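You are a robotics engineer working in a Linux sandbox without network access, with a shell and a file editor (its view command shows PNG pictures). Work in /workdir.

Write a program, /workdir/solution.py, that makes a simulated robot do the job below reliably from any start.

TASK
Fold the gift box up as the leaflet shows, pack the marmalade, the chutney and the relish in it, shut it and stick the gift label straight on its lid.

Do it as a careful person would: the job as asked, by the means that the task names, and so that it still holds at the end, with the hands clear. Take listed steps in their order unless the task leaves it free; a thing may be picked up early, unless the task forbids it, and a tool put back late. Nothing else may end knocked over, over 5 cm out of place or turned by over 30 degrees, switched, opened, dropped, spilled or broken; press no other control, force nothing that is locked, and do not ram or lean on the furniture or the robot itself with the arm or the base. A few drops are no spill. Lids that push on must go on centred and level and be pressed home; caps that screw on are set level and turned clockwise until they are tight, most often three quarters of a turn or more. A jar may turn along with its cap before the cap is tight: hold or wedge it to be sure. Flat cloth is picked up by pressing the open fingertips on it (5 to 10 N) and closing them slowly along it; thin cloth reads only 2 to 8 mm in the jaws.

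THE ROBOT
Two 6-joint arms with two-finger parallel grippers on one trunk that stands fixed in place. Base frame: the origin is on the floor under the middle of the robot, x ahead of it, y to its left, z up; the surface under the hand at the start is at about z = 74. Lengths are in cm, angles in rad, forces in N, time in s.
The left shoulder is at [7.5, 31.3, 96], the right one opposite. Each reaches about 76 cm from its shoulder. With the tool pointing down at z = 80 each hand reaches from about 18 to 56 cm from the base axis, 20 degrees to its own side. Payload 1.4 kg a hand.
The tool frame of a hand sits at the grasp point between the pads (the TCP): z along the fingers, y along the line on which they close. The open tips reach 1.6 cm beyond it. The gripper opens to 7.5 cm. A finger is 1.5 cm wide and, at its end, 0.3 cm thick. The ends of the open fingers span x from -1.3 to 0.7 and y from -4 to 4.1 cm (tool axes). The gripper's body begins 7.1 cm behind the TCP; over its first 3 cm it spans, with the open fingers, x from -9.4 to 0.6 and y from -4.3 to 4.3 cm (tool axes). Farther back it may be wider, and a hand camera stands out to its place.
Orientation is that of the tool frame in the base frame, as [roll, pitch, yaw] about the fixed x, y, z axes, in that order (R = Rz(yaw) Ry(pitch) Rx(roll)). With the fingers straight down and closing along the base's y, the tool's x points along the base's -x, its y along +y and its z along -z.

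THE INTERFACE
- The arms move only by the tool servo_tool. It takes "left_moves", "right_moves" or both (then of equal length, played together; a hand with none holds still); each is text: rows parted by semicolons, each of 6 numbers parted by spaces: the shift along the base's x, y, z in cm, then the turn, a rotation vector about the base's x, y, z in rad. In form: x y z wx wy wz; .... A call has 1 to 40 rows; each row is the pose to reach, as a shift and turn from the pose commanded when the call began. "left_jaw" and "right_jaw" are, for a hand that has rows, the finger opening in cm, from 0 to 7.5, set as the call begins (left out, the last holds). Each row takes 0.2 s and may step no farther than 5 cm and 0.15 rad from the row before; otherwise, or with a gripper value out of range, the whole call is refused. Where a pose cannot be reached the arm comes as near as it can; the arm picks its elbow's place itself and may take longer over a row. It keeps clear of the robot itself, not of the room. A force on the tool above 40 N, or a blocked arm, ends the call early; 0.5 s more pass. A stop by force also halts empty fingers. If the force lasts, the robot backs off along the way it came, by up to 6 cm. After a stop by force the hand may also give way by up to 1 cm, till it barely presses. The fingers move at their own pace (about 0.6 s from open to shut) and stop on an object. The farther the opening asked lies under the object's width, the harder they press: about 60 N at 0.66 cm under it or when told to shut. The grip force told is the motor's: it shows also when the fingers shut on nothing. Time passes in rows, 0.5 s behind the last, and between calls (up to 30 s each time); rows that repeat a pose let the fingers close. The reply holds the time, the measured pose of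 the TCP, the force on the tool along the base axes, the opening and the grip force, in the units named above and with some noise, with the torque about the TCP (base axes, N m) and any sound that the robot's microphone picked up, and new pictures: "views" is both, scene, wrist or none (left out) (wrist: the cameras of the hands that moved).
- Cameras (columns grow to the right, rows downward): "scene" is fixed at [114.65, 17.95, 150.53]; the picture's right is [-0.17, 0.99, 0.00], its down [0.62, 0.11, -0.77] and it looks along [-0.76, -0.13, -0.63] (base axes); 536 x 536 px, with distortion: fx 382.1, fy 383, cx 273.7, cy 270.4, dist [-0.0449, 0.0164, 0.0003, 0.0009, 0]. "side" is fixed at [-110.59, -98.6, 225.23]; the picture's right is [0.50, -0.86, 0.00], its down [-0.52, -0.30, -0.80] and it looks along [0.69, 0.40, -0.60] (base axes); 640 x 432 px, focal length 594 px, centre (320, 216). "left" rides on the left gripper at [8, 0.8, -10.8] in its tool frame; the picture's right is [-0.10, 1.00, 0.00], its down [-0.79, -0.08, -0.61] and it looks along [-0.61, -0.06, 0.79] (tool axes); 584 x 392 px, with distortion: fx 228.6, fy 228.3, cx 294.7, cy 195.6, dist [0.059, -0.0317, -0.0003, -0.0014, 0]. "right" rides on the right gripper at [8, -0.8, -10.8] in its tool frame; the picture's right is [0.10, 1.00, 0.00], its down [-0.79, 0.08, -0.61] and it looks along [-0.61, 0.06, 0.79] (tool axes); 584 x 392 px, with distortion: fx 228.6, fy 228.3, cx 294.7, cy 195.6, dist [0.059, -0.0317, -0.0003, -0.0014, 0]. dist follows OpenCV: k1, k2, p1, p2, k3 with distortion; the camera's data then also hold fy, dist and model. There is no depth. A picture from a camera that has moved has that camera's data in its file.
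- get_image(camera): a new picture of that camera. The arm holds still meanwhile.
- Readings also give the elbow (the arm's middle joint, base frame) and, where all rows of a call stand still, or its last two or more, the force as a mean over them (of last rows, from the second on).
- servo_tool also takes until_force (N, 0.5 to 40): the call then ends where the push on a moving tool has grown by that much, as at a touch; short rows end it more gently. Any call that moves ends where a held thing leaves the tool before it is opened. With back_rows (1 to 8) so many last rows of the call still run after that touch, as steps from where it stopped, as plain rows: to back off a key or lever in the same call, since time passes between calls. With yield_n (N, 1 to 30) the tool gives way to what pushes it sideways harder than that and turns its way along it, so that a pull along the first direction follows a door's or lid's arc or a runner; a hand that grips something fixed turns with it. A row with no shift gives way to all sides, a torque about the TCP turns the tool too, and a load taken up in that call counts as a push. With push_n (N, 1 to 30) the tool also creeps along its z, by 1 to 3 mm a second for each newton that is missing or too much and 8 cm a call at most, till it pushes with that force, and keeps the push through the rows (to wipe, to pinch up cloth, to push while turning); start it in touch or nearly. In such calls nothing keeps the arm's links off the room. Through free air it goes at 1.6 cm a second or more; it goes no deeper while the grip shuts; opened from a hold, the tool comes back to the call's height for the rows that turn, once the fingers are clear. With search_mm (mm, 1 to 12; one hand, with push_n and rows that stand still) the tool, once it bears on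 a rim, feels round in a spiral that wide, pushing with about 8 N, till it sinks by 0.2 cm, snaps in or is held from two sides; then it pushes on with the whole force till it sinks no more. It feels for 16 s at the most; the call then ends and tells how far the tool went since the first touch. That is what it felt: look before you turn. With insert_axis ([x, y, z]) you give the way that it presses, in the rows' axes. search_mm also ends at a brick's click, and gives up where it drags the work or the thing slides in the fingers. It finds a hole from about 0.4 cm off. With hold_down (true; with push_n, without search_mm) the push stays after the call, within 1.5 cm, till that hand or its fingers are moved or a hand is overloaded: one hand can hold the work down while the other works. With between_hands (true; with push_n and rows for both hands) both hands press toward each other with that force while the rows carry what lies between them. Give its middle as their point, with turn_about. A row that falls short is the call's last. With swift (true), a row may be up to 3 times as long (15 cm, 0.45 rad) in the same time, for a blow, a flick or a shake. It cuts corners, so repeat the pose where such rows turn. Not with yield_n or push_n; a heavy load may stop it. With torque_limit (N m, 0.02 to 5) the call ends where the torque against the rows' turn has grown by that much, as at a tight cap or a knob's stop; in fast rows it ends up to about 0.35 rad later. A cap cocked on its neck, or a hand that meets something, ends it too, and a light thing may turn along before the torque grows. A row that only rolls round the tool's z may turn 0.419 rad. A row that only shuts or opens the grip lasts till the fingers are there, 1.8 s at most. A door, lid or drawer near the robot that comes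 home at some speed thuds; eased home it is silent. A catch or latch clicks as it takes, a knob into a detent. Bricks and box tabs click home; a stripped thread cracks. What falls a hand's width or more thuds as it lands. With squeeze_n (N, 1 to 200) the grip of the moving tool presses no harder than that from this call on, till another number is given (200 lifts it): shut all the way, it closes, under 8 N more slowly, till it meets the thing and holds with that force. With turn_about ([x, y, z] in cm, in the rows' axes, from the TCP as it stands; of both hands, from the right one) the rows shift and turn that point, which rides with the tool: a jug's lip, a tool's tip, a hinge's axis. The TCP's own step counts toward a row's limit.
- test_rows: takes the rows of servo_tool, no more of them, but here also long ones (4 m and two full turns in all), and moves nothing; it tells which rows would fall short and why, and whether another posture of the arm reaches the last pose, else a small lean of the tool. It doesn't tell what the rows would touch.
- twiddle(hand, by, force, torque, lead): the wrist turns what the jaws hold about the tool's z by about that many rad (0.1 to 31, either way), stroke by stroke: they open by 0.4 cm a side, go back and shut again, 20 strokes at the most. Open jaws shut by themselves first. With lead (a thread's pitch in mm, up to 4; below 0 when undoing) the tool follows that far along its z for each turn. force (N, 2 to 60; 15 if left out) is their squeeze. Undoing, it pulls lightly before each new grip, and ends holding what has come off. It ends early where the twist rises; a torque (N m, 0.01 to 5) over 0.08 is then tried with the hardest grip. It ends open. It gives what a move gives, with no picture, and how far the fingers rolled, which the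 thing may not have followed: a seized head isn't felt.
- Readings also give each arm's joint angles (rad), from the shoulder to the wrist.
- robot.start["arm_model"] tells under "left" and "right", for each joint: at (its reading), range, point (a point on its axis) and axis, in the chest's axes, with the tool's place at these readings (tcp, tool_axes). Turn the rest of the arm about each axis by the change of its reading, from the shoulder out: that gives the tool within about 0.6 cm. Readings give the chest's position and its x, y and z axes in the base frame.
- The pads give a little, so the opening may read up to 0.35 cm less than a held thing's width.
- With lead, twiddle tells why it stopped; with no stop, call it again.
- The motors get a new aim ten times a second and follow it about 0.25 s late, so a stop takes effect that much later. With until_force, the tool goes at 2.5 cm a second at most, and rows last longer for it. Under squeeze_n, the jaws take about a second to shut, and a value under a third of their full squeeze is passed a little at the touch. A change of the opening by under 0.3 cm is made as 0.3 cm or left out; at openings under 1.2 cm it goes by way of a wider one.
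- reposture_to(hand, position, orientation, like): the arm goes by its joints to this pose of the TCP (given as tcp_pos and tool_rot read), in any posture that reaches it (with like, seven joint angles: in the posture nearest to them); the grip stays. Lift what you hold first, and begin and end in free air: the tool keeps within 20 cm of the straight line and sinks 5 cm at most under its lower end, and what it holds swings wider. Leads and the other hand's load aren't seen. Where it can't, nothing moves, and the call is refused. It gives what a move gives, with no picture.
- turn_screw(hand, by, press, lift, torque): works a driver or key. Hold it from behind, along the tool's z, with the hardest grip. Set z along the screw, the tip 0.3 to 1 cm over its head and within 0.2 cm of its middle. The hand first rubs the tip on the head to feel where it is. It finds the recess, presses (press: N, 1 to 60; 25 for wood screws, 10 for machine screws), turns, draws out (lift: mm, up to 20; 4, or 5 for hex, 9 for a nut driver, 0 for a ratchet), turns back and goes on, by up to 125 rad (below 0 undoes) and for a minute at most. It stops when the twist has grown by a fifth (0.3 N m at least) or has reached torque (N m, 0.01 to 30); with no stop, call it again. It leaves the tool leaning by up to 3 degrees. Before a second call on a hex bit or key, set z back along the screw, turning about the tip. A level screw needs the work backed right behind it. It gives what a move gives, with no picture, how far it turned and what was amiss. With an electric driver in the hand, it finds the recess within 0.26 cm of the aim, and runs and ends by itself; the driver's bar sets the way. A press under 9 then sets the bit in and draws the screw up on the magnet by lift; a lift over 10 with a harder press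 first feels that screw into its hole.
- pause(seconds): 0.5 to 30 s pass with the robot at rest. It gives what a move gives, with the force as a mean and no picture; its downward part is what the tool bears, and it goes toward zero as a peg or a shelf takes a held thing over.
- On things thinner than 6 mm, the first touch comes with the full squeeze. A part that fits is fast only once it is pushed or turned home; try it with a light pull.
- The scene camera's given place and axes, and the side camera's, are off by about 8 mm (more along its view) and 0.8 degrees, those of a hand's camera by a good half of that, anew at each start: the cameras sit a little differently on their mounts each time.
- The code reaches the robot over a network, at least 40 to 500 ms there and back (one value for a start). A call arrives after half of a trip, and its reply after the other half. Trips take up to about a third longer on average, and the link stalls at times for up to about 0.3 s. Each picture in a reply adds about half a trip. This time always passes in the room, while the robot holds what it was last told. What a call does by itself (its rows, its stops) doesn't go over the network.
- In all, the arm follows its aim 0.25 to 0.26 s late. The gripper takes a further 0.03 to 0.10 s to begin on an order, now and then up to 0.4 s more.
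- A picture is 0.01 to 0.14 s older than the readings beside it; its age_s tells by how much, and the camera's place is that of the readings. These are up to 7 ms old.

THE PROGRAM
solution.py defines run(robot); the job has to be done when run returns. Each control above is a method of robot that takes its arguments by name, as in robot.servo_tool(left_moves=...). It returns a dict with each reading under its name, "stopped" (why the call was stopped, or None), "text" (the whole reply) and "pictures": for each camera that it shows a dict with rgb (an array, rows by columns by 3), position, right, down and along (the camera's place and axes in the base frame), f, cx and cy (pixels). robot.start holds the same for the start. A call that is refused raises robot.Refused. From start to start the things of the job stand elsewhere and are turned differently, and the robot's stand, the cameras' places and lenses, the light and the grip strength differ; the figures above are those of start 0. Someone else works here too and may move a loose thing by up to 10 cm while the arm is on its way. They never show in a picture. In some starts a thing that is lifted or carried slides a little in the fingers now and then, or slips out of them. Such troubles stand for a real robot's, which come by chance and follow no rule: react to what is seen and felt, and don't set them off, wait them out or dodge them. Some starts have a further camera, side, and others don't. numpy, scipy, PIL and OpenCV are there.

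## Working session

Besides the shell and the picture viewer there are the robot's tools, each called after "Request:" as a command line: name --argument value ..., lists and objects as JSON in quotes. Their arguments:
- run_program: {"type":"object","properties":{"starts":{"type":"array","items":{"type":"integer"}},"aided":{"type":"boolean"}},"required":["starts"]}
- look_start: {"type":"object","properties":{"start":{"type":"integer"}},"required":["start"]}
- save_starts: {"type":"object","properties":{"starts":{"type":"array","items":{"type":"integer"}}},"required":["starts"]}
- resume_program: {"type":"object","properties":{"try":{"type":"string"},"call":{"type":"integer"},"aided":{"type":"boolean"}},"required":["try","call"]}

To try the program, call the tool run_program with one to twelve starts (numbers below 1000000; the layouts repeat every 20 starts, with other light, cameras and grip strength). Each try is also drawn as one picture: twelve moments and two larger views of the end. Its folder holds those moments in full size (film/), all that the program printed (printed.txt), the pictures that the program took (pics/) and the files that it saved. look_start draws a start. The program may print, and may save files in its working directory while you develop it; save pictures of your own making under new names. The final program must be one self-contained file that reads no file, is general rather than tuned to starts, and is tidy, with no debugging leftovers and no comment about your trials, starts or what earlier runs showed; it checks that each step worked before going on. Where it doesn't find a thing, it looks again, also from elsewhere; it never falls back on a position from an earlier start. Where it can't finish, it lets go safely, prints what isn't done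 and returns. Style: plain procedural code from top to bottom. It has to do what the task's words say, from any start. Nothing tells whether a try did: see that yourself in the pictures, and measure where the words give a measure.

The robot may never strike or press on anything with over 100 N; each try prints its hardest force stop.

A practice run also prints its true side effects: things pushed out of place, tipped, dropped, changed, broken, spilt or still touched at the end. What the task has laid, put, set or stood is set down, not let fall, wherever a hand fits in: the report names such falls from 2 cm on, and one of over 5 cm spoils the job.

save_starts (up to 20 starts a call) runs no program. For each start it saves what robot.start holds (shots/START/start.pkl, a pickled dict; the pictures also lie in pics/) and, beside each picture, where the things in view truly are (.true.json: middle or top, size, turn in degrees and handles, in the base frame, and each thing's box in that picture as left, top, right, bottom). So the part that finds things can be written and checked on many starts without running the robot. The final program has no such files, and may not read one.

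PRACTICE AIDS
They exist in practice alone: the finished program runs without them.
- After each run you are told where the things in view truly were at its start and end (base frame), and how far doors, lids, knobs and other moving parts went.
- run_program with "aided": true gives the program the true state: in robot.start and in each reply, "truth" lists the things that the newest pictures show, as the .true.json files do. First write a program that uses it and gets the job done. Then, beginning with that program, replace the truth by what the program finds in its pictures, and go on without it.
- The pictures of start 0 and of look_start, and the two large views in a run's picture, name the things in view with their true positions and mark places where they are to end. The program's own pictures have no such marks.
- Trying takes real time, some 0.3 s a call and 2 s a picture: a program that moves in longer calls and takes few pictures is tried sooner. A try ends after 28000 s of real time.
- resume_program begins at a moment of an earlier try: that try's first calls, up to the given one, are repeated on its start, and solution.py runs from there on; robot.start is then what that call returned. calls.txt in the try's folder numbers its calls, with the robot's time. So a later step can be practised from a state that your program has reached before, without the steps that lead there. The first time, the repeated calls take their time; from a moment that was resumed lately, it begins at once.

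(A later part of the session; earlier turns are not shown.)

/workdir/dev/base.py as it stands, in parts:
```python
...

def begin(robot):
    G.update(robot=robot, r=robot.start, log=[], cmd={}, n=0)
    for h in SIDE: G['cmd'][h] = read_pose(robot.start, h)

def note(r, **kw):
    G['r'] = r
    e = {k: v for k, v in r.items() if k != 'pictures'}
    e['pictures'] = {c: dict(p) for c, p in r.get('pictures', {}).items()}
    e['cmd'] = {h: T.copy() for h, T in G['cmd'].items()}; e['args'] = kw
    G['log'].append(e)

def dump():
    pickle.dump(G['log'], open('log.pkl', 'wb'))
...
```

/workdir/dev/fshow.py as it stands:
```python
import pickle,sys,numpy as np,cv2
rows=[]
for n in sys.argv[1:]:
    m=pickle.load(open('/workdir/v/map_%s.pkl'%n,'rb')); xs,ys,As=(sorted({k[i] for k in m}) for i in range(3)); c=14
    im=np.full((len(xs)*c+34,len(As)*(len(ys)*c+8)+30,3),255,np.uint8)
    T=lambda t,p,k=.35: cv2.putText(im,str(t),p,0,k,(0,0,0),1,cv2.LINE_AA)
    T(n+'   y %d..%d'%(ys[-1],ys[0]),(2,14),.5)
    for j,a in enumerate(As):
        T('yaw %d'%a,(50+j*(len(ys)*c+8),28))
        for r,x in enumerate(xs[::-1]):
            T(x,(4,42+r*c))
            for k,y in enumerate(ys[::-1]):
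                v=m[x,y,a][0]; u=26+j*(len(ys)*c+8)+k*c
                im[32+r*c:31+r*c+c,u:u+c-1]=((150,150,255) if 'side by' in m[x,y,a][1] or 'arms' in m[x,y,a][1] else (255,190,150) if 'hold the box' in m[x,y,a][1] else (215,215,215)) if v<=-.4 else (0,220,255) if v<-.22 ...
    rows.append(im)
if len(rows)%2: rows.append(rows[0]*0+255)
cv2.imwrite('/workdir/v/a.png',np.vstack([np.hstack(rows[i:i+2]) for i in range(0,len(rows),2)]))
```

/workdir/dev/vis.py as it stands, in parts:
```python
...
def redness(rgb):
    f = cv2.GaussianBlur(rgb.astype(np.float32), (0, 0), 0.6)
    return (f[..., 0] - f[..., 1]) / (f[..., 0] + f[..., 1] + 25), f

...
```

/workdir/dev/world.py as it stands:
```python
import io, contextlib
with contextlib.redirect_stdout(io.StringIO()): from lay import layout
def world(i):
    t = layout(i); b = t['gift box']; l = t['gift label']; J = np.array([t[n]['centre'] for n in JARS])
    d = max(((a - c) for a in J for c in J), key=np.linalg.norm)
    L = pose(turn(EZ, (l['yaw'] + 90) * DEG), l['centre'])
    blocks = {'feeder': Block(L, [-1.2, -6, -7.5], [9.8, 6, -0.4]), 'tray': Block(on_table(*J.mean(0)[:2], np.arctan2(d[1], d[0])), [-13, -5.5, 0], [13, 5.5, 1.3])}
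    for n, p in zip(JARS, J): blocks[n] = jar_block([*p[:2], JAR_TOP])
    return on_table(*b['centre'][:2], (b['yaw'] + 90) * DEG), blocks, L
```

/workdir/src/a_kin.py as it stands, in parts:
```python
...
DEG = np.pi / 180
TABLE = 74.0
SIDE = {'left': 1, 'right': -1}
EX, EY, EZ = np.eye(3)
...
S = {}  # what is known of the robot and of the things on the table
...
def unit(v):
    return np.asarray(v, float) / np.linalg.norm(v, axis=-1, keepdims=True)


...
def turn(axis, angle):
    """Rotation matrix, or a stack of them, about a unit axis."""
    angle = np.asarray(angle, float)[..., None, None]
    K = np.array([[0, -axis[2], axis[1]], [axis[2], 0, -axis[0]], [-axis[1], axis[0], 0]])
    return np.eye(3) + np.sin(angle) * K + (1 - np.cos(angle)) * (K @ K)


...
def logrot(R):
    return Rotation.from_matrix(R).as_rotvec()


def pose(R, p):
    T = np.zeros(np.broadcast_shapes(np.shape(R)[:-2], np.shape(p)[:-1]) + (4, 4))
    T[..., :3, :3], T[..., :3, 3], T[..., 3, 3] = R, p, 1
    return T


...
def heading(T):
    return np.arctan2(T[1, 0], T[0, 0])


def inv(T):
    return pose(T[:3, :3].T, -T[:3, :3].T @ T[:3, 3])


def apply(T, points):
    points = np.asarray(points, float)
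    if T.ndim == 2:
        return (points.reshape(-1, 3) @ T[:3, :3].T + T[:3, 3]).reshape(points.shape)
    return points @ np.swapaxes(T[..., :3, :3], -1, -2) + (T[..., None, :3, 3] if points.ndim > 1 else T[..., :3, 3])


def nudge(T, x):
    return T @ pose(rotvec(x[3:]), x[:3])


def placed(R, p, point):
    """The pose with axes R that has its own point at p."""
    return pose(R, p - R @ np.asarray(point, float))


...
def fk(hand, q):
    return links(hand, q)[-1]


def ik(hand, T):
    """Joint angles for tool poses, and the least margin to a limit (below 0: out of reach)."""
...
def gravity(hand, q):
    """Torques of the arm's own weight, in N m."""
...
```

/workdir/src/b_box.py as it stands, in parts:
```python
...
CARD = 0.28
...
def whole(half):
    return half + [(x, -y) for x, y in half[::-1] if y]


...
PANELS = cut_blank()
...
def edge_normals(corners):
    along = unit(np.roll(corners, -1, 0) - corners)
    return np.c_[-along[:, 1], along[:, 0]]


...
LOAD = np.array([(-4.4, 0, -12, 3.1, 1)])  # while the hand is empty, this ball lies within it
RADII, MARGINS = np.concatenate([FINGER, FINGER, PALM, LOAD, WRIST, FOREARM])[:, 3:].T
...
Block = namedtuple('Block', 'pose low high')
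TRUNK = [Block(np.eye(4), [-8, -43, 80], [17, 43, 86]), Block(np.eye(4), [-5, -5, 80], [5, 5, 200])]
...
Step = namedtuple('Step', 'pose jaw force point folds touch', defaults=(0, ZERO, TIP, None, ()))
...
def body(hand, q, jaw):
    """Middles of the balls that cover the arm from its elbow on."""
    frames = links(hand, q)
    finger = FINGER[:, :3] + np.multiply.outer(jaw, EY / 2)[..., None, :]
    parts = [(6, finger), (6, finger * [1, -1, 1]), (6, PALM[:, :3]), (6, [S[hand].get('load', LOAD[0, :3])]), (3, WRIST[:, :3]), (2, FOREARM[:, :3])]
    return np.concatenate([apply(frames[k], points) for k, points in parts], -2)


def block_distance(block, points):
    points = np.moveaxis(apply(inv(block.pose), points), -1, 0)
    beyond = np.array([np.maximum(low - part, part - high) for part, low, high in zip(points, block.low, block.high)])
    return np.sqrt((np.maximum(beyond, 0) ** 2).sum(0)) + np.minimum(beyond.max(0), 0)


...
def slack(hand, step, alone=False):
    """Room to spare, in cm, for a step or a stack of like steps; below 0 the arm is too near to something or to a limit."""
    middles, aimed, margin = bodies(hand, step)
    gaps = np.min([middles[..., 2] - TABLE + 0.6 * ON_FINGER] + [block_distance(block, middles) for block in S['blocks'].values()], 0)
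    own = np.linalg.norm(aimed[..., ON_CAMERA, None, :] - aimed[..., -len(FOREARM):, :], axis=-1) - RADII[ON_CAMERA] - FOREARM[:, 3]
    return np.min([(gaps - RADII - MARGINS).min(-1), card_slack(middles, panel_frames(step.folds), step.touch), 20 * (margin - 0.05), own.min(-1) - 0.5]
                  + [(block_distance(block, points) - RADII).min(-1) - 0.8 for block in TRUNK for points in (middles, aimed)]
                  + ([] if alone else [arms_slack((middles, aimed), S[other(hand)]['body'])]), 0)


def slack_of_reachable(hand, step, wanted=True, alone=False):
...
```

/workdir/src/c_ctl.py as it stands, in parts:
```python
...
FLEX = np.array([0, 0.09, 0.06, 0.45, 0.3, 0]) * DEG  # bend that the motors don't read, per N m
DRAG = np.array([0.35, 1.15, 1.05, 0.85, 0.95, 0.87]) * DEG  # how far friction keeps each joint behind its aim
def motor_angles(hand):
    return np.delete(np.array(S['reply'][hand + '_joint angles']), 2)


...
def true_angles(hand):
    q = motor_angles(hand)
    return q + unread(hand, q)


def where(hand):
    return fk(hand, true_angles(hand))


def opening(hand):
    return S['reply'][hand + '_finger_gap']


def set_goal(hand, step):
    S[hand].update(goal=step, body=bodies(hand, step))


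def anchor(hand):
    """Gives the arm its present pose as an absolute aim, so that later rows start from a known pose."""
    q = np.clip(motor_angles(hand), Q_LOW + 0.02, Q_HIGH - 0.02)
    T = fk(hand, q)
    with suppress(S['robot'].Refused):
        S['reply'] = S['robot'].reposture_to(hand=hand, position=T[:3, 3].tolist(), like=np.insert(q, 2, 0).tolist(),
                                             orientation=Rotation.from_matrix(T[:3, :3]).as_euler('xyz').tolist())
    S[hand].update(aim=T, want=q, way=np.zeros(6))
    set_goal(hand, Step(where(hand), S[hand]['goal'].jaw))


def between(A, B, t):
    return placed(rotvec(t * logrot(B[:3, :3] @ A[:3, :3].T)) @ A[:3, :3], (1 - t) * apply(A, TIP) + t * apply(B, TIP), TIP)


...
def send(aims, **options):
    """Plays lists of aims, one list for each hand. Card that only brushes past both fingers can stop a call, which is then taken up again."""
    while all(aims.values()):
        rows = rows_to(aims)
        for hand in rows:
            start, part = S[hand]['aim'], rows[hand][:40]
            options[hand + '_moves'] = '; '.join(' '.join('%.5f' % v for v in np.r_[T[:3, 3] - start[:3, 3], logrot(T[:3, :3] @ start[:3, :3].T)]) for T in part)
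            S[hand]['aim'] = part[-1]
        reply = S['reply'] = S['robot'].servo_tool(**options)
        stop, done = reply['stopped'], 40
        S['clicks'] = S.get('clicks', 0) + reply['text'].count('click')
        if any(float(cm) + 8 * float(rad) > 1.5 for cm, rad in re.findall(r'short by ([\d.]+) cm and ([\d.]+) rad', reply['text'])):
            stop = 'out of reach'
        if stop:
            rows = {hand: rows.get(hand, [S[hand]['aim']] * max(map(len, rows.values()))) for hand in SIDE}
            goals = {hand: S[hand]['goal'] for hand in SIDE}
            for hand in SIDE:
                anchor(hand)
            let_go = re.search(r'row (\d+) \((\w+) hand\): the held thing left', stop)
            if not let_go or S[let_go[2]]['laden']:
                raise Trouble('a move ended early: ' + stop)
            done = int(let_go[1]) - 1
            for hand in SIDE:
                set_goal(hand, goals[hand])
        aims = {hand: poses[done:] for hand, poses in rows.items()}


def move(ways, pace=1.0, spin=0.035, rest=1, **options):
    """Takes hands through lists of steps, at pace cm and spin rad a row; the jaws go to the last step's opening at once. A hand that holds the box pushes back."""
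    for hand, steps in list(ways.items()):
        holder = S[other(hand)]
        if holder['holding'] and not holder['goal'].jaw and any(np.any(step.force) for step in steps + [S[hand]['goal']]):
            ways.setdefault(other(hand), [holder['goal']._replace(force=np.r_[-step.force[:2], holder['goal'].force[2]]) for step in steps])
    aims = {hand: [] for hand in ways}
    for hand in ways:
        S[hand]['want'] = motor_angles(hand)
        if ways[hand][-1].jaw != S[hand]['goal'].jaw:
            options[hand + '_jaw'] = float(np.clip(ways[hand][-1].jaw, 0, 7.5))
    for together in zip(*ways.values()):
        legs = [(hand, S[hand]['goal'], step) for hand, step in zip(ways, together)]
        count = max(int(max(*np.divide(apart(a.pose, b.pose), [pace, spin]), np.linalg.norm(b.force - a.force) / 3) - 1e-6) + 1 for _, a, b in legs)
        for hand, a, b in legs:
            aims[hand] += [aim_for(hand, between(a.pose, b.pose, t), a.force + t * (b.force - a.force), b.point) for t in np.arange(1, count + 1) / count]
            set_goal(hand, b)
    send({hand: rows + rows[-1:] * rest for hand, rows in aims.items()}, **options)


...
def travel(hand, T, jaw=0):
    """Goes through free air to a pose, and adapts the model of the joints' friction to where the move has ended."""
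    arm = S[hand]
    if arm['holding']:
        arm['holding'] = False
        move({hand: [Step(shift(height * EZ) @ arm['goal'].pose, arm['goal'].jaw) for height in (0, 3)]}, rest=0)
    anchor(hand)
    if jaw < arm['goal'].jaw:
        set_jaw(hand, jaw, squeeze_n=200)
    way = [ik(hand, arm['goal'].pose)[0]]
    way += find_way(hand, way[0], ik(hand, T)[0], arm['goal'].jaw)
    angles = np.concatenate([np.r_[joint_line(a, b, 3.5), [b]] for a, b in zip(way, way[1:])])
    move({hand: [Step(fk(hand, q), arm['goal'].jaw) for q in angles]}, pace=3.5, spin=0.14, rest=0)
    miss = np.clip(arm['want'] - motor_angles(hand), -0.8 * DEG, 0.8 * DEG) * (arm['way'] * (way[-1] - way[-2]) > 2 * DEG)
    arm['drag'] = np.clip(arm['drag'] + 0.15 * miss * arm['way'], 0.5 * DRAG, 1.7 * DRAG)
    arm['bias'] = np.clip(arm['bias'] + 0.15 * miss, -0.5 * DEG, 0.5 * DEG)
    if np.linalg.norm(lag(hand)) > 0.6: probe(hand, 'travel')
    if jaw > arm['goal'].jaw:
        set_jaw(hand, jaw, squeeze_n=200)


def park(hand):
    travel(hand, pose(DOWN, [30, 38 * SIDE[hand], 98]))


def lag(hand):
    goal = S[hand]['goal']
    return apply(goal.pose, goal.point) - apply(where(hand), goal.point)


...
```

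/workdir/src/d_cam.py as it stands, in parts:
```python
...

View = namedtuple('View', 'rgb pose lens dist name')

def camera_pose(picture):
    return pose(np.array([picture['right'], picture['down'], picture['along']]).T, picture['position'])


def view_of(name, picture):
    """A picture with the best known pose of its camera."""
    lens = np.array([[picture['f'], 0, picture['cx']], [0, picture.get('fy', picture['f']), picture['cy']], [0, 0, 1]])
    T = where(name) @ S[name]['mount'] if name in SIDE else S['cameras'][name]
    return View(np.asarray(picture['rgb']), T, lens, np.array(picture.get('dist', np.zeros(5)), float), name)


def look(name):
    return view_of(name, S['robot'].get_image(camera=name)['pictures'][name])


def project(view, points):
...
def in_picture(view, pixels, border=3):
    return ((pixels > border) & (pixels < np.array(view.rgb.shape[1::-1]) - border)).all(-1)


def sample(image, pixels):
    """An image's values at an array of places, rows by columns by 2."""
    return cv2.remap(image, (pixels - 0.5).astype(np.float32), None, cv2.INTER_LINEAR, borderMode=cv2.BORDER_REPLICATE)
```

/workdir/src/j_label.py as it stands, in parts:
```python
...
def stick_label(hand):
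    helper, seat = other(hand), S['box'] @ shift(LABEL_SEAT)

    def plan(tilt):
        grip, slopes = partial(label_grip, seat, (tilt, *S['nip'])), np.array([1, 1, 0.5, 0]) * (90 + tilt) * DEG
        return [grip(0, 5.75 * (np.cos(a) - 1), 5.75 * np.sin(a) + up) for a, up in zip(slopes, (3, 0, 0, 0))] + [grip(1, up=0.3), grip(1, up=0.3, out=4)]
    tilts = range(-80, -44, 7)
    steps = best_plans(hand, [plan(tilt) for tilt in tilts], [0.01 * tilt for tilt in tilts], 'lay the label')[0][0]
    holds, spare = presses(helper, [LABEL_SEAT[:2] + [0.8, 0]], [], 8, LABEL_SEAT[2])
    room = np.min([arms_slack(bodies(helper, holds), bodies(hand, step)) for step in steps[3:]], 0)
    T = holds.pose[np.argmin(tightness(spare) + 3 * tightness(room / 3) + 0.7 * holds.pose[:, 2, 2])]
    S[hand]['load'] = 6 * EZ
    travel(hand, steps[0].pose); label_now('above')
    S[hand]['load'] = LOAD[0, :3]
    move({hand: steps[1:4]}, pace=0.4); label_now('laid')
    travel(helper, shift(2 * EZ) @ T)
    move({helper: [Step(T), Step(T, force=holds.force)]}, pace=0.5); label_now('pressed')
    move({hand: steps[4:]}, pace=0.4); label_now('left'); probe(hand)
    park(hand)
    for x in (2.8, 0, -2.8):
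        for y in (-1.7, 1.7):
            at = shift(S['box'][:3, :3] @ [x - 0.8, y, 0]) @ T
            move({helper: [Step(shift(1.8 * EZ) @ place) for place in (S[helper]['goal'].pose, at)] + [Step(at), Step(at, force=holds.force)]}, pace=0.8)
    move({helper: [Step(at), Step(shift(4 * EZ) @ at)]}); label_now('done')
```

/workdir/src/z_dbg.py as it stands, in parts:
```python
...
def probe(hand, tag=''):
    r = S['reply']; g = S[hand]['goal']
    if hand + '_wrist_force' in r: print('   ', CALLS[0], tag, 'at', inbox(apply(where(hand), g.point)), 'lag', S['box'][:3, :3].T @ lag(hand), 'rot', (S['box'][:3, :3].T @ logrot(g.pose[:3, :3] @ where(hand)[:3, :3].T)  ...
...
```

View /workdir/v/a.png

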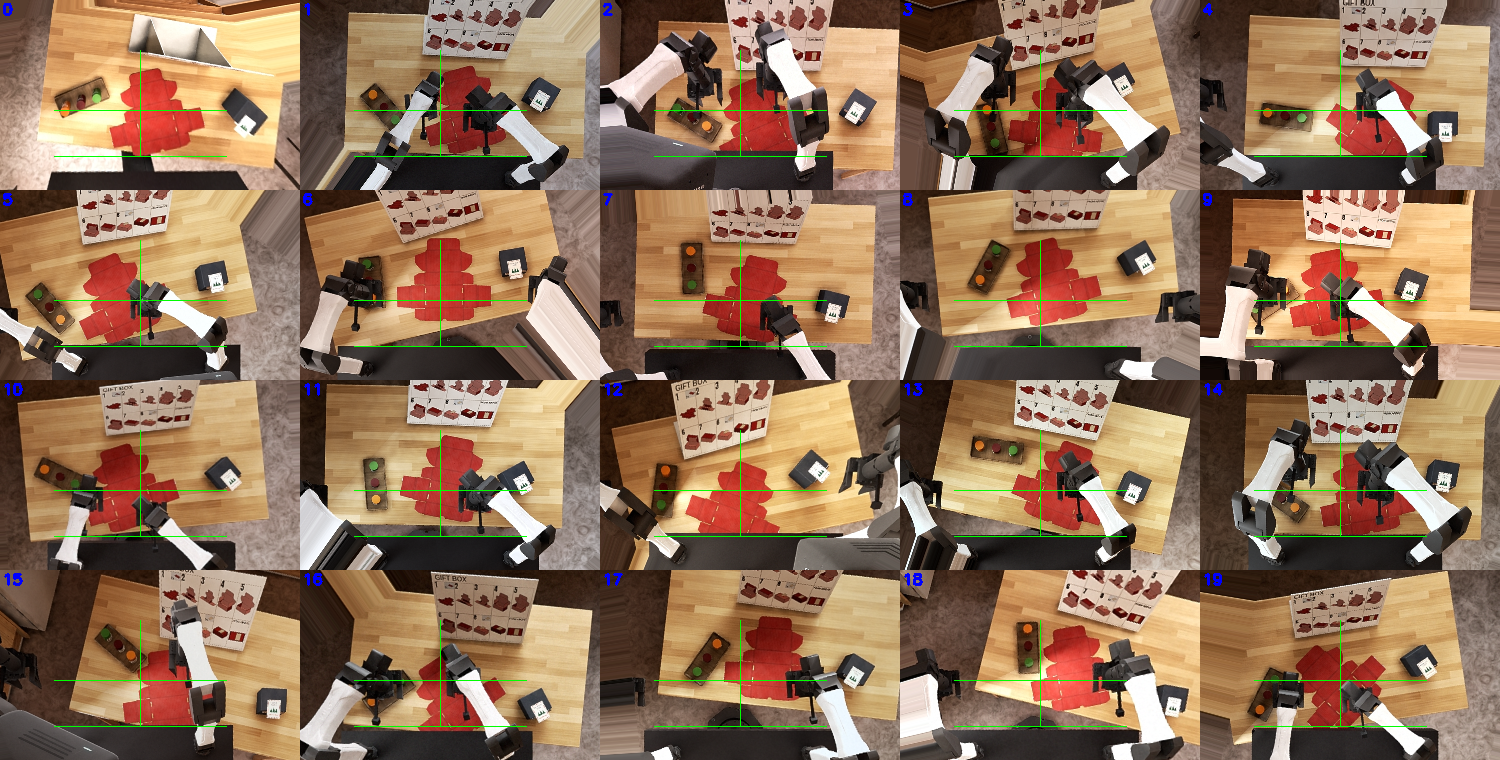

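```bash
cd /workdir && df -h . | tail -1
cat > src/e_see.py <<'E'
# ---------------------------------------------------------------- finding things

def rectangle(low_x, high_x, half):
    return np.array([(low_x, -half), (low_x, half), (high_x, half), (high_x, -half)])


def hues(view):
    """The smoothed picture and its redness."""
    rgb = cv2.GaussianBlur(view.rgb.astype(np.float32), (0, 0), 0.6)
    return rgb, (rgb[..., 0] - rgb[..., 1]) / (rgb[..., 0] + rgb[..., 1] + 25)


def like_card(view):
    rgb, red = hues(view)
    r, g, b = np.moveaxis(rgb, -1, 0)
    return np.where((red > 0.36) & (g - b < 0.16 * (r - b) + 4), 1, np.where((red > 0.03) & (g > 70), -1, -0.1))


def match(views, likeness, shapes, level, around, spread, yaws, grain=0.5):
    """The level pose near a point at which weighted shapes best cover what looks alike in the views, and how well they do, up to 1."""
    reach = int(max(np.linalg.norm(corners, axis=1).max() for corners, _ in shapes) / grain) + 2
    steps = grain * np.arange(-reach - int(spread / grain), reach + int(spread / grain) + 1)
    ground = np.dstack(np.meshgrid(around[0] + steps, around[1] + steps, level))
    votes, counts = np.zeros((2, len(steps), len(steps)), np.float32)
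    for view in views:
        pixels = project(view, ground)
        seen = in_picture(view, pixels) * sample(view.clear, pixels)
        votes += seen * sample(likeness(view).astype(np.float32), pixels)
        counts += seen
    found = []
    for yaw in yaws:
        pattern = np.zeros((2 * reach + 1,) * 2, np.float32)
        for corners, weight in shapes:
            cv2.fillPoly(pattern, [np.round(16 * (corners @ turn(EZ, yaw)[:2, :2].T / grain + reach)).astype(np.int32)], weight, shift=4)
        _, best, _, at = cv2.minMaxLoc(cv2.matchTemplate(votes / np.maximum(counts, 1), pattern, cv2.TM_CCORR))
        found.append((pose(turn(EZ, yaw), ground[at[1] + reach, at[0] + reach]), best / np.abs(pattern).sum()))
    return max(found, key=lambda one: one[1])


HALF = [(-11.1, 0), (-11.4, .7), (-12.1, 1.0), (-12.1, 9.5), (-11.9, 9.5), (-11.78, 12.1), (-10.27, 14.67), (-6.5, 14.67), (-6.1, 14.25), (-5.77, 14.25),
        (-5.77, 16.33), (-5.39, 16.33), (-5.39, 17), (-5.09, 23.2), (5.09, 23.2), (5.39, 17), (5.39, 16.33), (5.77, 16.33), (5.77, 14.25), (6.1, 14.25), (6.5, 14.67), (10.27, 14.67),
        (11.78, 12.1), (11.9, 9.5), (12.13, 9.5), (12.4, 8.72), (12.85, 10.45), (13.9, 11.93), (15.4, 13.15), (17.1, 14.25), (20.42, 14.25), (22.4, 8.72), (23.13, 8.72),
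        (23.13, 8.25), (26.9, 8.25), (27.9, 7.98), (28.63, 7.25), (28.9, 6.25), (28.9, 0)]
OUTLINE = np.array(whole(HALF))


def edge_samples(poly, gap=0.6, least=1.2, trim=0.35):
    P, N = [], []
    for a, b, n in zip(poly, np.roll(poly, -1, 0), edge_normals(poly)):
        L = np.linalg.norm(b - a)
        if L < least: continue
        for s in np.linspace(trim, L - trim, max(2, int(L / gap))):
            P.append(a + s * (b - a) / L); N.append(n)
    return np.array(P), np.array(N)


def blank_edges(view, reach):
    P, N = edge_samples(OUTLINE)
    keep = ~((np.abs(P[:, 1]) > 23) & (np.abs(np.abs(P[:, 0]) - 3) < 1.4))
    P, N = P[keep], N[keep]
    facing = ((view.pose[:2, 3] - P) * N).sum(1) > 0
    X = np.c_[P, np.where(facing, 0, CARD)]
    uv = project(view, X)
    t = project(view, X + 0.1 * np.c_[-N[:, 1], N[:, 0], 0 * facing]) - uv
    n = np.c_[t[:, 1], -t[:, 0]] / (np.linalg.norm(t, axis=1)[:, None] + 1e-9)
    n *= np.sign(((project(view, X + 0.1 * np.c_[N, 0 * facing]) - uv) * n).sum(1))[:, None]
    f, red = hues(view)
    s = np.arange(-reach - 4, reach + 4.01, 0.5)
    line = uv[:, None] + s[None, :, None] * n[:, None]
    r, g = sample(red, line), sample(f[..., 1], line)
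    k = np.arange(8, len(s) - 8)
    inner, outer = (r[:, k - 6] + r[:, k - 8]) / 2, (r[:, k + 6] + r[:, k + 8]) / 2
    score = (r[:, k - 2] - r[:, k + 2]) * (inner > 0.36) * (outer < 0.3) * (g[:, k + 6] > g[:, k - 6] + 20) * (outer > 0.02) * (1 - 0.3 * np.abs(s[k]) / reach)
    best = k[score.argmax(1)]
    rows = np.arange(len(P))[:, None]
    w = sample((view.rgb[..., 1].astype(np.float32) / 255) ** 2.2, line)[rows, best[:, None] + np.arange(-6, 7)]
    lo, hi = w[:, :2].mean(1), w[:, -2:].mean(1)
    frac = np.clip((w - lo[:, None]) / (hi - lo + 1e-6)[:, None], -0.3, 1.3)
    found = uv + (s[best] + 0.5 * (6.8 - frac.sum(1)))[:, None] * n
    ok = (score.max(1) > 0.08) & in_picture(view, found, 5)
    return X[ok], found[ok], n[ok]


def sight_blank(view):
    """A camera's pose in the frame of the flat blank and the weight of that knowledge, if the blank shows well."""
    blank = match([view], like_card, [(OUTLINE, 1)], TABLE, S['box'][:2, 3], 14, heading(S['box']) + np.arange(-24, 25, 2) * DEG)[0]
    view = view._replace(pose=inv(blank) @ view.pose)
    for reach in (16, 10, 5, 3, 2):
        points, pixels, normals = blank_edges(view, reach)
        if len(points) < 70:
            return None
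        fit = least_squares(lambda x: np.r_[((project(view._replace(pose=nudge(view.pose, x)), points) - pixels) * normals).sum(1), x / [3, 3, 3, 0.15, 0.15, 0.15]],
                            np.zeros(6), loss='cauchy', f_scale=reach / 4)
        view = view._replace(pose=nudge(view.pose, fit.x))
    if np.percentile(np.abs(fit.fun), 80) > 0.7:
        return None
    doubt = 0.3 * np.linalg.inv(fit.jac.T @ fit.jac + 1e-6 * np.eye(6)) + np.diag([0.04] * 3 + [0.0015] * 3) ** 2
    return view.pose, np.linalg.cholesky(np.linalg.inv(doubt)).T


def solve_arms(sights):
    """Finds the joints' offsets, the cameras' mounts and the blank's pose that fit the hands' sights of the blank."""
    loads = [gravity(hand, q) for hand, q, _, _ in sights]

    def unpack(x):
        arms = {hand: dict(offset=part[:6], mount=nudge(S[hand]['mount'], part[6:12]), flex=FLEX * (1 + part[12])) for hand, part in zip(SIDE, (x[3:16], x[16:]))}
        return S['box'] @ pose(turn(EZ, x[2]), [x[0], x[1], 0]), arms

    def misses(x):
        blank, arms = unpack(x)
        parts = [x[3:] / np.tile([1.5 * DEG] * 3 + [3 * DEG] * 3 + [0.3, 0.3, 0.6] + [0.35 * DEG] * 3 + [0.4], 2)]
        for (hand, q, camera, weight), load in zip(sights, loads):
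            miss = inv(blank @ camera) @ fk(hand, q + arms[hand]['offset'] + arms[hand]['flex'] * load) @ arms[hand]['mount']
            parts.append(weight @ np.r_[miss[:3, 3], logrot(miss[:3, :3])])
        return np.concatenate(parts)
    fit = least_squares(misses, np.zeros(29), loss='soft_l1')
    print('cal %.2f n=%d' % (np.sqrt(np.mean(fit.fun ** 2)), len(sights)))
    S['box'], arms = unpack(fit.x)
    for hand in SIDE:
        S[hand].update(arms[hand])
        anchor(hand)


def point_camera(hand, target, eye, roll=None):
    """Takes a hand's camera to about eye, so that it has target above the fingers; roll is a wish for the last joint."""
    eyes = eye + np.mgrid[-9:10:3, -9:10:4.5, -4:9:4].reshape(3, -1, 1).transpose(1, 2, 0)
    along = unit(target - eyes)
    sideways = unit(np.cross(along, EX + 0.01 * EY))
    axes = np.stack([np.cross(sideways, along), sideways, along], -1) @ turn(EZ, np.arange(0, 360, 20) * DEG) @ turn(EY, 22 * DEG)
    poses = placed(axes, eyes, S[hand]['mount'][:3, 3]).reshape(-1, 4, 4)
    q, margin = ik(hand, poses)
    costs = np.linalg.norm(apply(poses, S[hand]['mount'][:3, 3]) - eye, axis=1) + (2 * abs(q[:, 5]) if roll is None else 12 * abs(q[:, 5] - roll)) + 999 * (margin < 0.13)
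    poses = poses[np.argsort(costs)[:400]]
    roomy = slack_of_reachable(hand, Step(poses)) > 1.2
    if roomy.any():
        travel(hand, poses[roomy.argmax()])
    else:
        print('no view', hand, eye)
        park(hand)


def calibrate():
    """Learns the errors of the arms and of the cameras from many looks at the flat blank."""
    S['box'], fit = match([view_of(*item) for item in S['robot'].start['pictures'].items()], like_card, [(OUTLINE, 1)], TABLE, (40, 0), 45, np.arange(-90, 91, 3) * DEG)
    S['blocks'] = {'things': Block(np.eye(4), [0, -99, 0], [99, 99, TABLE + 8]), 'leaflet': Block(np.eye(4), [S['box'][0, 3] + 30, -99, 0], [199, 99, TABLE + 28])}
    target, sights = apply(S['box'], [4, 0, 0]), []
    park('right')
    for hand, s in SIDE.items():
        for x, y, z, roll in [(0, 22, 26, -1.2), (-6, 12, 34, -0.6), (6, 8, 28, 0.3), (-8, 16, 24, 0.6), (-4, 4, 30, 1.5), (4, 18, 30, 1.2), (8, 24, 22, -1.6)]:
            point_camera(hand, target, target + [x, s * y, z], roll)
            sight = sight_blank(look(hand))
            sights += [(hand, motor_angles(hand), *sight)] if sight else []
        park(hand)
    solve_arms(sights)


E
python3 - <<'E'
s=open('src/d_cam.py').read()
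s=s.replace("'rgb pose lens dist name')","'rgb pose lens dist name clear')  # clear is 0 where an arm may be in the picture, else 1")
s=s.replace("""    return View(np.asarray(picture['rgb']), T, lens, np.array(picture.get('dist', np.zeros(5)), float), name)
""","""    view = View(np.asarray(picture['rgb']), T, lens, np.array(picture.get('dist', np.zeros(5)), float), name, np.ones(np.shape(picture['rgb'])[:2], np.float32))
    for hand in SIDE:
        middles = body(hand, true_angles(hand), opening(hand))
        for pixel, (_, _, depth), radius in zip(project(view, middles), apply(inv(T), middles), RADII + 0.25):
            if depth > 1.5 * radius:
                cv2.circle(view.clear, pixel.round().astype(int).tolist(), int(picture['f'] * radius / depth) + 2, 0, -1)
    return view
""")
open('src/d_cam.py','w').write(s)

s=open('src/b_box.py').read()
s=s.replace("[block_distance(block, middles) for block in S['blocks'].values()]","[block_distance(block, middles) - S['caution'] for block in S['blocks'].values()]")
s=s.replace("20 * (margin - 0.05), own.min(-1) - 0.5]","20 * margin - 1 - S['caution'], own.min(-1) - 0.5]").replace(".min(-1) - 0.8 for block in TRUNK",".min(-1) - 0.8 - S['caution'] for block in TRUNK")
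s=s.replace("S[hand].get('load', LOAD[0, :3])","S[hand]['load']")
open('src/b_box.py','w').write(s)

s=open('src/c_ctl.py').read()
s=s.replace("    return fk(hand, true_angles(hand))\n","    return fk(hand, true_angles(hand)) if S['robot'] else S[hand]['goal'].pose\n")
s=s.replace("""    for hand, steps in list(ways.items()):
""","""    if not S['robot']:
        for hand, steps in ways.items():
            set_goal(hand, steps[-1])
        return
    for hand, steps in list(ways.items()):
""")
s=s.replace("    while all(aims.values()):","    while S['robot'] and all(aims.values()):").replace("S['clicks'] = S.get('clicks', 0) + reply","S['clicks'] += reply")
s=s.replace("""    anchor(hand)
    if jaw < arm""","""    if not S['robot']:
        return move({hand: [Step(T, jaw)]})
    anchor(hand)
    if jaw < arm""")
s=s.replace("    if np.linalg.norm(lag(hand)) > 0.6: probe(hand, 'travel')\n","")
s=s.replace("def between(",'''def begin(robot):
    start = robot.start
    cameras = {name: camera_pose(picture) for name, picture in start['pictures'].items()}
    S.update(robot=robot, reply=start, cameras=cameras, caution=0, clicks=0, blocks={}, folds=dict.fromkeys(PANELS, 0), worn=dict.fromkeys(PANELS, 0))
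    for hand in SIDE:
        T = pose(Rotation.from_euler('xyz', start[hand + '_tool_rot']).as_matrix(), start[hand + '_tcp_pos'])
        S[hand] = dict(offset=np.zeros(6), flex=FLEX, mount=inv(T) @ cameras.pop(hand), drag=DRAG, bias=np.zeros(6),
                       goal=Step(T, opening(hand)), holding=False, laden=False, load=LOAD[0, :3])
        anchor(hand)


def between(''')
open('src/c_ctl.py','w').write(s)
E
grep -n "leaflet" dev/*.py | head -5 | cut -c1-260; python3 - <<'E'
import json,glob
for f in glob.glob('shots/*/pics/*.true.json')+glob.glob('start0/pics/*.true.json'):
    n={t['name']:t for t in json.load(open(f))['things']}
    for k in n:
        if 'leaf' in k or 'tray' in k or 'feed' in k: print(f,n[k])
E
python3 -c "
import pickle
a=pickle.load(open('runs/093_start9/c443.pkl','rb')); print(a[2]['leaflet'])"
```

```text
/dev/vda        252G  2.4G   79G   3% /
dev/lay.py:12:    print('%2d'%i,'box',g('gift box'),y('gift box'),'|',g('marmalade'),g('relish'),'| lab',g('gift label'),y('gift label'),'|',g('gift box leaflet'),y('gift box leaflet'), len(glob.glob(f'shots/{i}/pics/*side.png')))
dev/old2new.py:5:S['blocks']={'tray':Block(on_table(39,34.4,33*DEG),[-5.5,-13,0],[5.5,13,1.3]),'jars':Block(on_table(39,34.4,33*DEG),[-2.2,-10.5,0],[2.2,10.5,4.8]),'feeder':Block(on_table(45.6,-33.4,-20*DEG),[-8.3,-6,0],[6,6,7.6]),'leaflet':Block(on_table(74,0
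shots/3/pics/000_side.true.json {'name': 'jar tray', 'centre': [30.8, 23.6, 74.6], 'size': [11.0, 26.0, 1.3], 'yaw': 104.0, 'tilt': 0, 'foot_top_z': [74.0, 75.3], 'box': [135, 253, 241, 389]}
shots/3/pics/000_scene.true.json {'name': 'jar tray', 'centre': [30.8, 23.6, 74.6], 'size': [11.0, 26.0, 1.3], 'yaw': 104.0, 'tilt': 0, 'foot_top_z': [74.0, 75.3], 'box': [176, 239, 283, 283]}
shots/3/pics/000_right.true.json {'name': 'jar tray', 'centre': [30.8, 23.6, 74.6], 'size': [11.0, 26.0, 1.3], 'yaw': 104.0, 'tilt': 0, 'foot_top_z': [74.0, 75.3], 'box': [454, 59, 584, 221]}
shots/3/pics/000_left.true.json {'name': 'jar tray', 'centre': [30.8, 23.6, 74.6], 'size': [11.0, 26.0, 1.3], 'yaw': 104.0, 'tilt': 0, 'foot_top_z': [74.0, 75.3], 'box': [274, -40, 409, 148]}
shots/8/pics/000_side.true.json {'name': 'label feeder', 'centre': [58.3, -45.5, 77.7], 'size': [12.0, 11.8, 7.5], 'yaw': -60.0, 'tilt': 0, 'foot_top_z': [74.0, 81.5], 'box': [444, 71, 517, 144]}
shots/8/pics/000_side.true.json {'name': 'jar tray', 'centre': [55.9, 26.0, 74.6], 'size': [11.0, 26.0, 1.3], 'yaw': -119.0, 'tilt': 0, 'foot_top_z': [74.0, 75.3], 'box': [176, 179, 240, 292]}
shots/8/pics/000_scene.true.json {'name': 'label feeder', 'centre': [58.3, -45.5, 77.7], 'size': [12.0, 11.8, 7.5], 'yaw': -60.0, 'tilt': 0, 'foot_top_z': [74.0, 81.5], 'box': [152, 371, 252, 476]}
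shots/8/pics/000_scene.true.json {'name': 'jar tray', 'centre': [55.9, 26.0, 74.6], 'size': [11.0, 26.0, 1.3], 'yaw': -119.0, 'tilt': 0, 'foot_top_z': [74.0, 75.3], 'box': [386, 221, 478, 286]}
shots/8/pics/000_right.true.json {'name': 'label feeder', 'centre': [58.3, -45.5, 77.7], 'size': [12.0, 11.8, 7.5], 'yaw': -60.0, 'tilt': 0, 'foot_top_z': [74.0, 81.5], 'box': [230, 210, 304, 280]}
shots/8/pics/000_right.true.json {'name': 'jar tray', 'centre': [55.9, 26.0, 74.6], 'size': [11.0, 26.0, 1.3], 'yaw': -119.0, 'tilt': 0, 'foot_top_z': [74.0, 75.3], 'box': [492, 203, 613, 278]}
shots/8/pics/000_left.true.json {'name': 'label feeder', 'centre': [58.3, -45.5, 77.7], 'size': [12.0, 11.8, 7.5], 'yaw': -60.0, 'tilt': 0, 'foot_top_z': [74.0, 81.5]}
shots/8/pics/000_left.true.json {'name': 'jar tray', 'centre': [55.9, 26.0, 74.6], 'size': [11.0, 26.0, 1.3], 'yaw': -119.0, 'tilt': 0, 'foot_top_z': [74.0, 75.3], 'box': [137, 174, 217, 270]}
shots/2/pics/000_side.true.json {'name': 'jar tray', 'centre': [33.9, 22.4, 74.6], 'size': [11.0, 26.0, 1.3], 'yaw': -30.0, 'tilt': 0, 'foot_top_z': [74.0, 75.3], 'box': [102, 160, 218, 256]}
shots/2/pics/000_scene.true.json {'name': 'jar tray', 'centre': [33.9, 22.4, 74.6], 'size': [11.0, 26.0, 1.3], 'yaw': -30.0, 'tilt': 0, 'foot_top_z': [74.0, 75.3], 'box': [357, 314, 474, 412]}
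shots/2/pics/000_right.true.json {'name': 'jar tray', 'centre': [33.9, 22.4, 74.6], 'size': [11.0, 26.0, 1.3], 'yaw': -30.0, 'tilt': 0, 'foot_top_z': [74.0, 75.3], 'box': [490, -6, 626, 177]}
shots/2/pics/000_left.true.json {'name': 'jar tray', 'centre': [33.9, 22.4, 74.6], 'size': [11.0, 26.0, 1.3], 'yaw': -30.0, 'tilt': 0, 'foot_top_z': [74.0, 75.3], 'box': [302, -25, 522, 164]}
shots/11/pics/000_side.true.json {'name': 'jar tray', 'centre': [42.7, 32.8, 74.6], 'size': [11.0, 26.0, 1.3], 'yaw': -86.0, 'tilt': 0, 'foot_top_z': [74.0, 75.3], 'box': [168, 257, 269, 365]}
shots/11/pics/000_scene.true.json {'name': 'jar tray', 'centre': [42.7, 32.8, 74.6], 'size': [11.0, 26.0, 1.3], 'yaw': -86.0, 'tilt': 0, 'foot_top_z': [74.0, 75.3], 'box': [111, 414, 273, 500]}
shots/11/pics/000_right.true.json {'name': 'jar tray', 'centre': [42.7, 32.8, 74.6], 'size': [11.0, 26.0, 1.3], 'yaw': -86.0, 'tilt': 0, 'foot_top_z': [74.0, 75.3], 'box': [454, 138, 591, 254]}
shots/11/pics/000_left.true.json {'name': 'jar tray', 'centre': [42.7, 32.8, 74.6], 'size': [11.0, 26.0, 1.3], 'yaw': -86.0, 'tilt': 0, 'foot_top_z': [74.0, 75.3], 'box': [66, 122, 200, 245]}
shots/6/pics/000_side.true.json {'name': 'label feeder', 'centre': [57.3, -36.9, 77.7], 'size': [12.0, 11.8, 7.5], 'yaw': -80.0, 'tilt': 0, 'foot_top_z': [74.0, 81.5], 'box': [439, 282, 515, 355]}
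shots/6/pics/000_side.true.json {'name': 'jar tray', 'centre': [47.7, 32.5, 74.6], 'size': [11.0, 26.0, 1.3], 'yaw': -83.0, 'tilt': 0, 'foot_top_z': [74.0, 75.3], 'box': [184, 110, 282, 209]}
shots/6/pics/000_scene.true.json {'name': 'label feeder', 'centre': [57.3, -36.9, 77.7], 'size': [12.0, 11.8, 7.5], 'yaw': -80.0, 'tilt': 0, 'foot_top_z': [74.0, 81.5], 'box': [305, 408, 386, 502]}
shots/6/pics/000_scene.true.json {'name': 'jar tray', 'centre': [47.7, 32.5, 74.6], 'size': [11.0, 26.0, 1.3], 'yaw': -83.0, 'tilt': 0, 'foot_top_z': [74.0, 75.3], 'box': [205, 164, 319, 210]}
shots/6/pics/000_right.true.json {'name': 'label feeder', 'centre': [57.3, -36.9, 77.7], 'size': [12.0, 11.8, 7.5], 'yaw': -80.0, 'tilt': 0, 'foot_top_z': [74.0, 81.5], 'box': [316, 198, 388, 275]}
shots/6/pics/000_right.true.json {'name': 'jar tray', 'centre': [47.7, 32.5, 74.6], 'size': [11.0, 26.0, 1.3], 'yaw': -83.0, 'tilt': 0, 'foot_top_z': [74.0, 75.3]}
shots/6/pics/000_left.true.json {'name': 'label feeder', 'centre': [57.3, -36.9, 77.7], 'size': [12.0, 11.8, 7.5], 'yaw': -80.0, 'tilt': 0, 'foot_top_z': [74.0, 81.5], 'box': [-28, 196, 84, 263]}
shots/6/pics/000_left.true.json {'name': 'jar tray', 'centre': [47.7, 32.5, 74.6], 'size': [11.0, 26.0, 1.3], 'yaw': -83.0, 'tilt': 0, 'foot_top_z': [74.0, 75.3], 'box': [319, 77, 398, 216]}
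shots/14/pics/000_side.true.json {'name': 'jar tray', 'centre': [35.1, 30.3, 74.6], 'size': [11.0, 26.0, 1.3], 'yaw': -36.0, 'tilt': 0, 'foot_top_z': [74.0, 75.3], 'box': [159, 229, 241, 296]}
shots/14/pics/000_scene.true.json {'name': 'jar tray', 'centre': [35.1, 30.3, 74.6], 'size': [11.0, 26.0, 1.3], 'yaw': -36.0, 'tilt': 0, 'foot_top_z': [74.0, 75.3], 'box': [344, 261, 442, 330]}
shots/14/pics/000_right.true.json {'name': 'jar tray', 'centre': [35.1, 30.3, 74.6], 'size': [11.0, 26.0, 1.3], 'yaw': -36.0, 'tilt': 0, 'foot_top_z': [74.0, 75.3], 'box': [460, 80, 592, 215]}
shots/14/pics/000_left.true.json {'name': 'jar tray', 'centre': [35.1, 30.3, 74.6], 'size': [11.0, 26.0, 1.3], 'yaw': -36.0, 'tilt': 0, 'foot_top_z': [74.0, 75.3], 'box': [280, -39, 504, 158]}
shots/19/pics/000_side.true.json {'name': 'jar tray', 'centre': [32.3, 36.6, 74.6], 'size': [11.0, 26.0, 1.3], 'yaw': -116.0, 'tilt': 0, 'foot_top_z': [74.0, 75.3], 'box': [317, 347, 417, 401]}
shots/19/pics/000_scene.true.json {'name': 'jar tray', 'centre': [32.3, 36.6, 74.6], 'size': [11.0, 26.0, 1.3], 'yaw': -116.0, 'tilt': 0, 'foot_top_z': [74.0, 75.3], 'box': [90, 120, 238, 170]}
shots/19/pics/000_right.true.json {'name': 'jar tray', 'centre': [32.3, 36.6, 74.6], 'size': [11.0, 26.0, 1.3], 'yaw': -116.0, 'tilt': 0, 'foot_top_z': [74.0, 75.3], 'box': [453, 79, 625, 241]}
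shots/19/pics/000_left.true.json {'name': 'jar tray', 'centre': [32.3, 36.6, 74.6], 'size': [11.0, 26.0, 1.3], 'yaw': -116.0, 'tilt': 0, 'foot_top_z': [74.0, 75.3], 'box': [304, -19, 471, 192]}
shots/12/pics/000_side.true.json {'name': 'label feeder', 'centre': [48.0, -31.9, 77.7], 'size': [12.0, 11.8, 7.5], 'yaw': -40.0, 'tilt': 0, 'foot_top_z': [74.0, 81.5], 'box': [396, 98, 453, 158]}
shots/12/pics/000_side.true.json {'name': 'jar tray', 'centre': [39.3, 37.9, 74.6], 'size': [11.0, 26.0, 1.3], 'yaw': 83.0, 'tilt': 0, 'foot_top_z': [74.0, 75.3], 'box': [150, 224, 222, 337]}
shots/12/pics/000_scene.true.json {'name': 'label feeder', 'centre': [48.0, -31.9, 77.7], 'size': [12.0, 11.8, 7.5], 'yaw': -40.0, 'tilt': 0, 'foot_top_z': [74.0, 81.5], 'box': [334, 393, 397, 488]}
shots/12/pics/000_scene.true.json {'name': 'jar tray', 'centre': [39.3, 37.9, 74.6], 'size': [11.0, 26.0, 1.3], 'yaw': 83.0, 'tilt': 0, 'foot_top_z': [74.0, 75.3], 'box': [223, 174, 319, 207]}
shots/12/pics/000_right.true.json {'name': 'label feeder', 'centre': [48.0, -31.9, 77.7], 'size': [12.0, 11.8, 7.5], 'yaw': -40.0, 'tilt': 0, 'foot_top_z': [74.0, 81.5], 'box': [283, 147, 386, 246]}
shots/12/pics/000_right.true.json {'name': 'jar tray', 'centre': [39.3, 37.9, 74.6], 'size': [11.0, 26.0, 1.3], 'yaw': 83.0, 'tilt': 0, 'foot_top_z': [74.0, 75.3]}
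shots/12/pics/000_left.true.json {'name': 'label feeder', 'centre': [48.0, -31.9, 77.7], 'size': [12.0, 11.8, 7.5], 'yaw': -40.0, 'tilt': 0, 'foot_top_z': [74.0, 81.5]}
shots/12/pics/000_left.true.json {'name': 'jar tray', 'centre': [39.3, 37.9, 74.6], 'size': [11.0, 26.0, 1.3], 'yaw': 83.0, 'tilt': 0, 'foot_top_z': [74.0, 75.3], 'box': [97, 126, 200, 246]}
shots/16/pics/000_side.true.json {'name': 'jar tray', 'centre': [35.3, 26.1, 74.6], 'size': [11.0, 26.0, 1.3], 'yaw': -144.0, 'tilt': 0, 'foot_top_z': [74.0, 75.3], 'box': [189, 105, 274, 143]}
shots/16/pics/000_scene.true.json {'name': 'jar tray', 'centre': [35.3, 26.1, 74.6], 'size': [11.0, 26.0, 1.3], 'yaw': -144.0, 'tilt': 0, 'foot_top_z': [74.0, 75.3], 'box': [344, 318, 472, 393]}
shots/16/pics/000_right.true.json {'name': 'jar tray', 'centre': [35.3, 26.1, 74.6], 'size': [11.0, 26.0, 1.3], 'yaw': -144.0, 'tilt': 0, 'foot_top_z': [74.0, 75.3], 'box': [431, 75, 616, 199]}
shots/16/pics/000_left.true.json {'name': 'jar tray', 'centre': [35.3, 26.1, 74.6], 'size': [11.0, 26.0, 1.3], 'yaw': -144.0, 'tilt': 0, 'foot_top_z': [74.0, 75.3], 'box': [289, -3, 480, 174]}
shots/1/pics/000_side.true.json {'name': 'jar tray', 'centre': [40.6, 28.2, 74.6], 'size': [11.0, 26.0, 1.3], 'yaw': 131.0, 'tilt': 0, 'foot_top_z': [74.0, 75.3], 'box': [161, 273, 264, 338]}
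shots/1/pics/000_scene.true.json {'name': 'jar tray', 'centre': [40.6, 28.2, 74.6], 'size': [11.0, 26.0, 1.3], 'yaw': 131.0, 'tilt': 0, 'foot_top_z': [74.0, 75.3], 'box': [130, 196, 222, 266]}
shots/1/pics/000_right.true.json {'name': 'jar tray', 'centre': [40.6, 28.2, 74.6], 'size': [11.0, 26.0, 1.3], 'yaw': 131.0, 'tilt': 0, 'foot_top_z': [74.0, 75.3], 'box': [431, 108, 526, 217]}
shots/1/pics/000_left.true.json {'name': 'jar tray', 'centre': [40.6, 28.2, 74.6], 'size': [11.0, 26.0, 1.3], 'yaw': 131.0, 'tilt': 0, 'foot_top_z': [74.0, 75.3], 'box': [316, 60, 465, 217]}
(array([[ 0.98480775,  0.17364818,  0.        , 74.        ],
       [-0.17364818,  0.98480775,  0.        ,  0.        ],
       [ 0.        ,  0.        ,  1.        , 74.        ],
       [ 0.        ,  0.        ,  0.        ,  1.        ]]), [0, -25, 0], [15, 25, 30])
```

```bash
cd /workdir && python3 - <<'E'
import json,glob,numpy as np,cv2
from PIL import Image
rows=[]
for name in ('marmalade','chutney','relish','gift label'):
  for cam in ('scene','left' if name!='gift label' else 'right'):
    o=[]
    for i in range(20):
        f=f'shots/{i}/pics/000_{cam}'; t={t['name']:t for t in json.load(open(f+'.true.json'))['things']}.get(name,{})
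        im=Image.open(f+'.png').convert('RGB')
        if 'box' in t:
            l,u,r,b=t['box']; h=max(r-l,b-u)*.8; x,y=(l+r)/2,(u+b)/2
            o.append(np.array(im.crop((x-h,y-h,x+h,y+h)).resize((64,64),Image.BICUBIC)))
        else: o.append(np.zeros((64,64,3),np.uint8))
    rows.append(np.hstack(o))
Image.fromarray(np.vstack(rows)).save('v/a.png')
E
```

```text
(no output)
```

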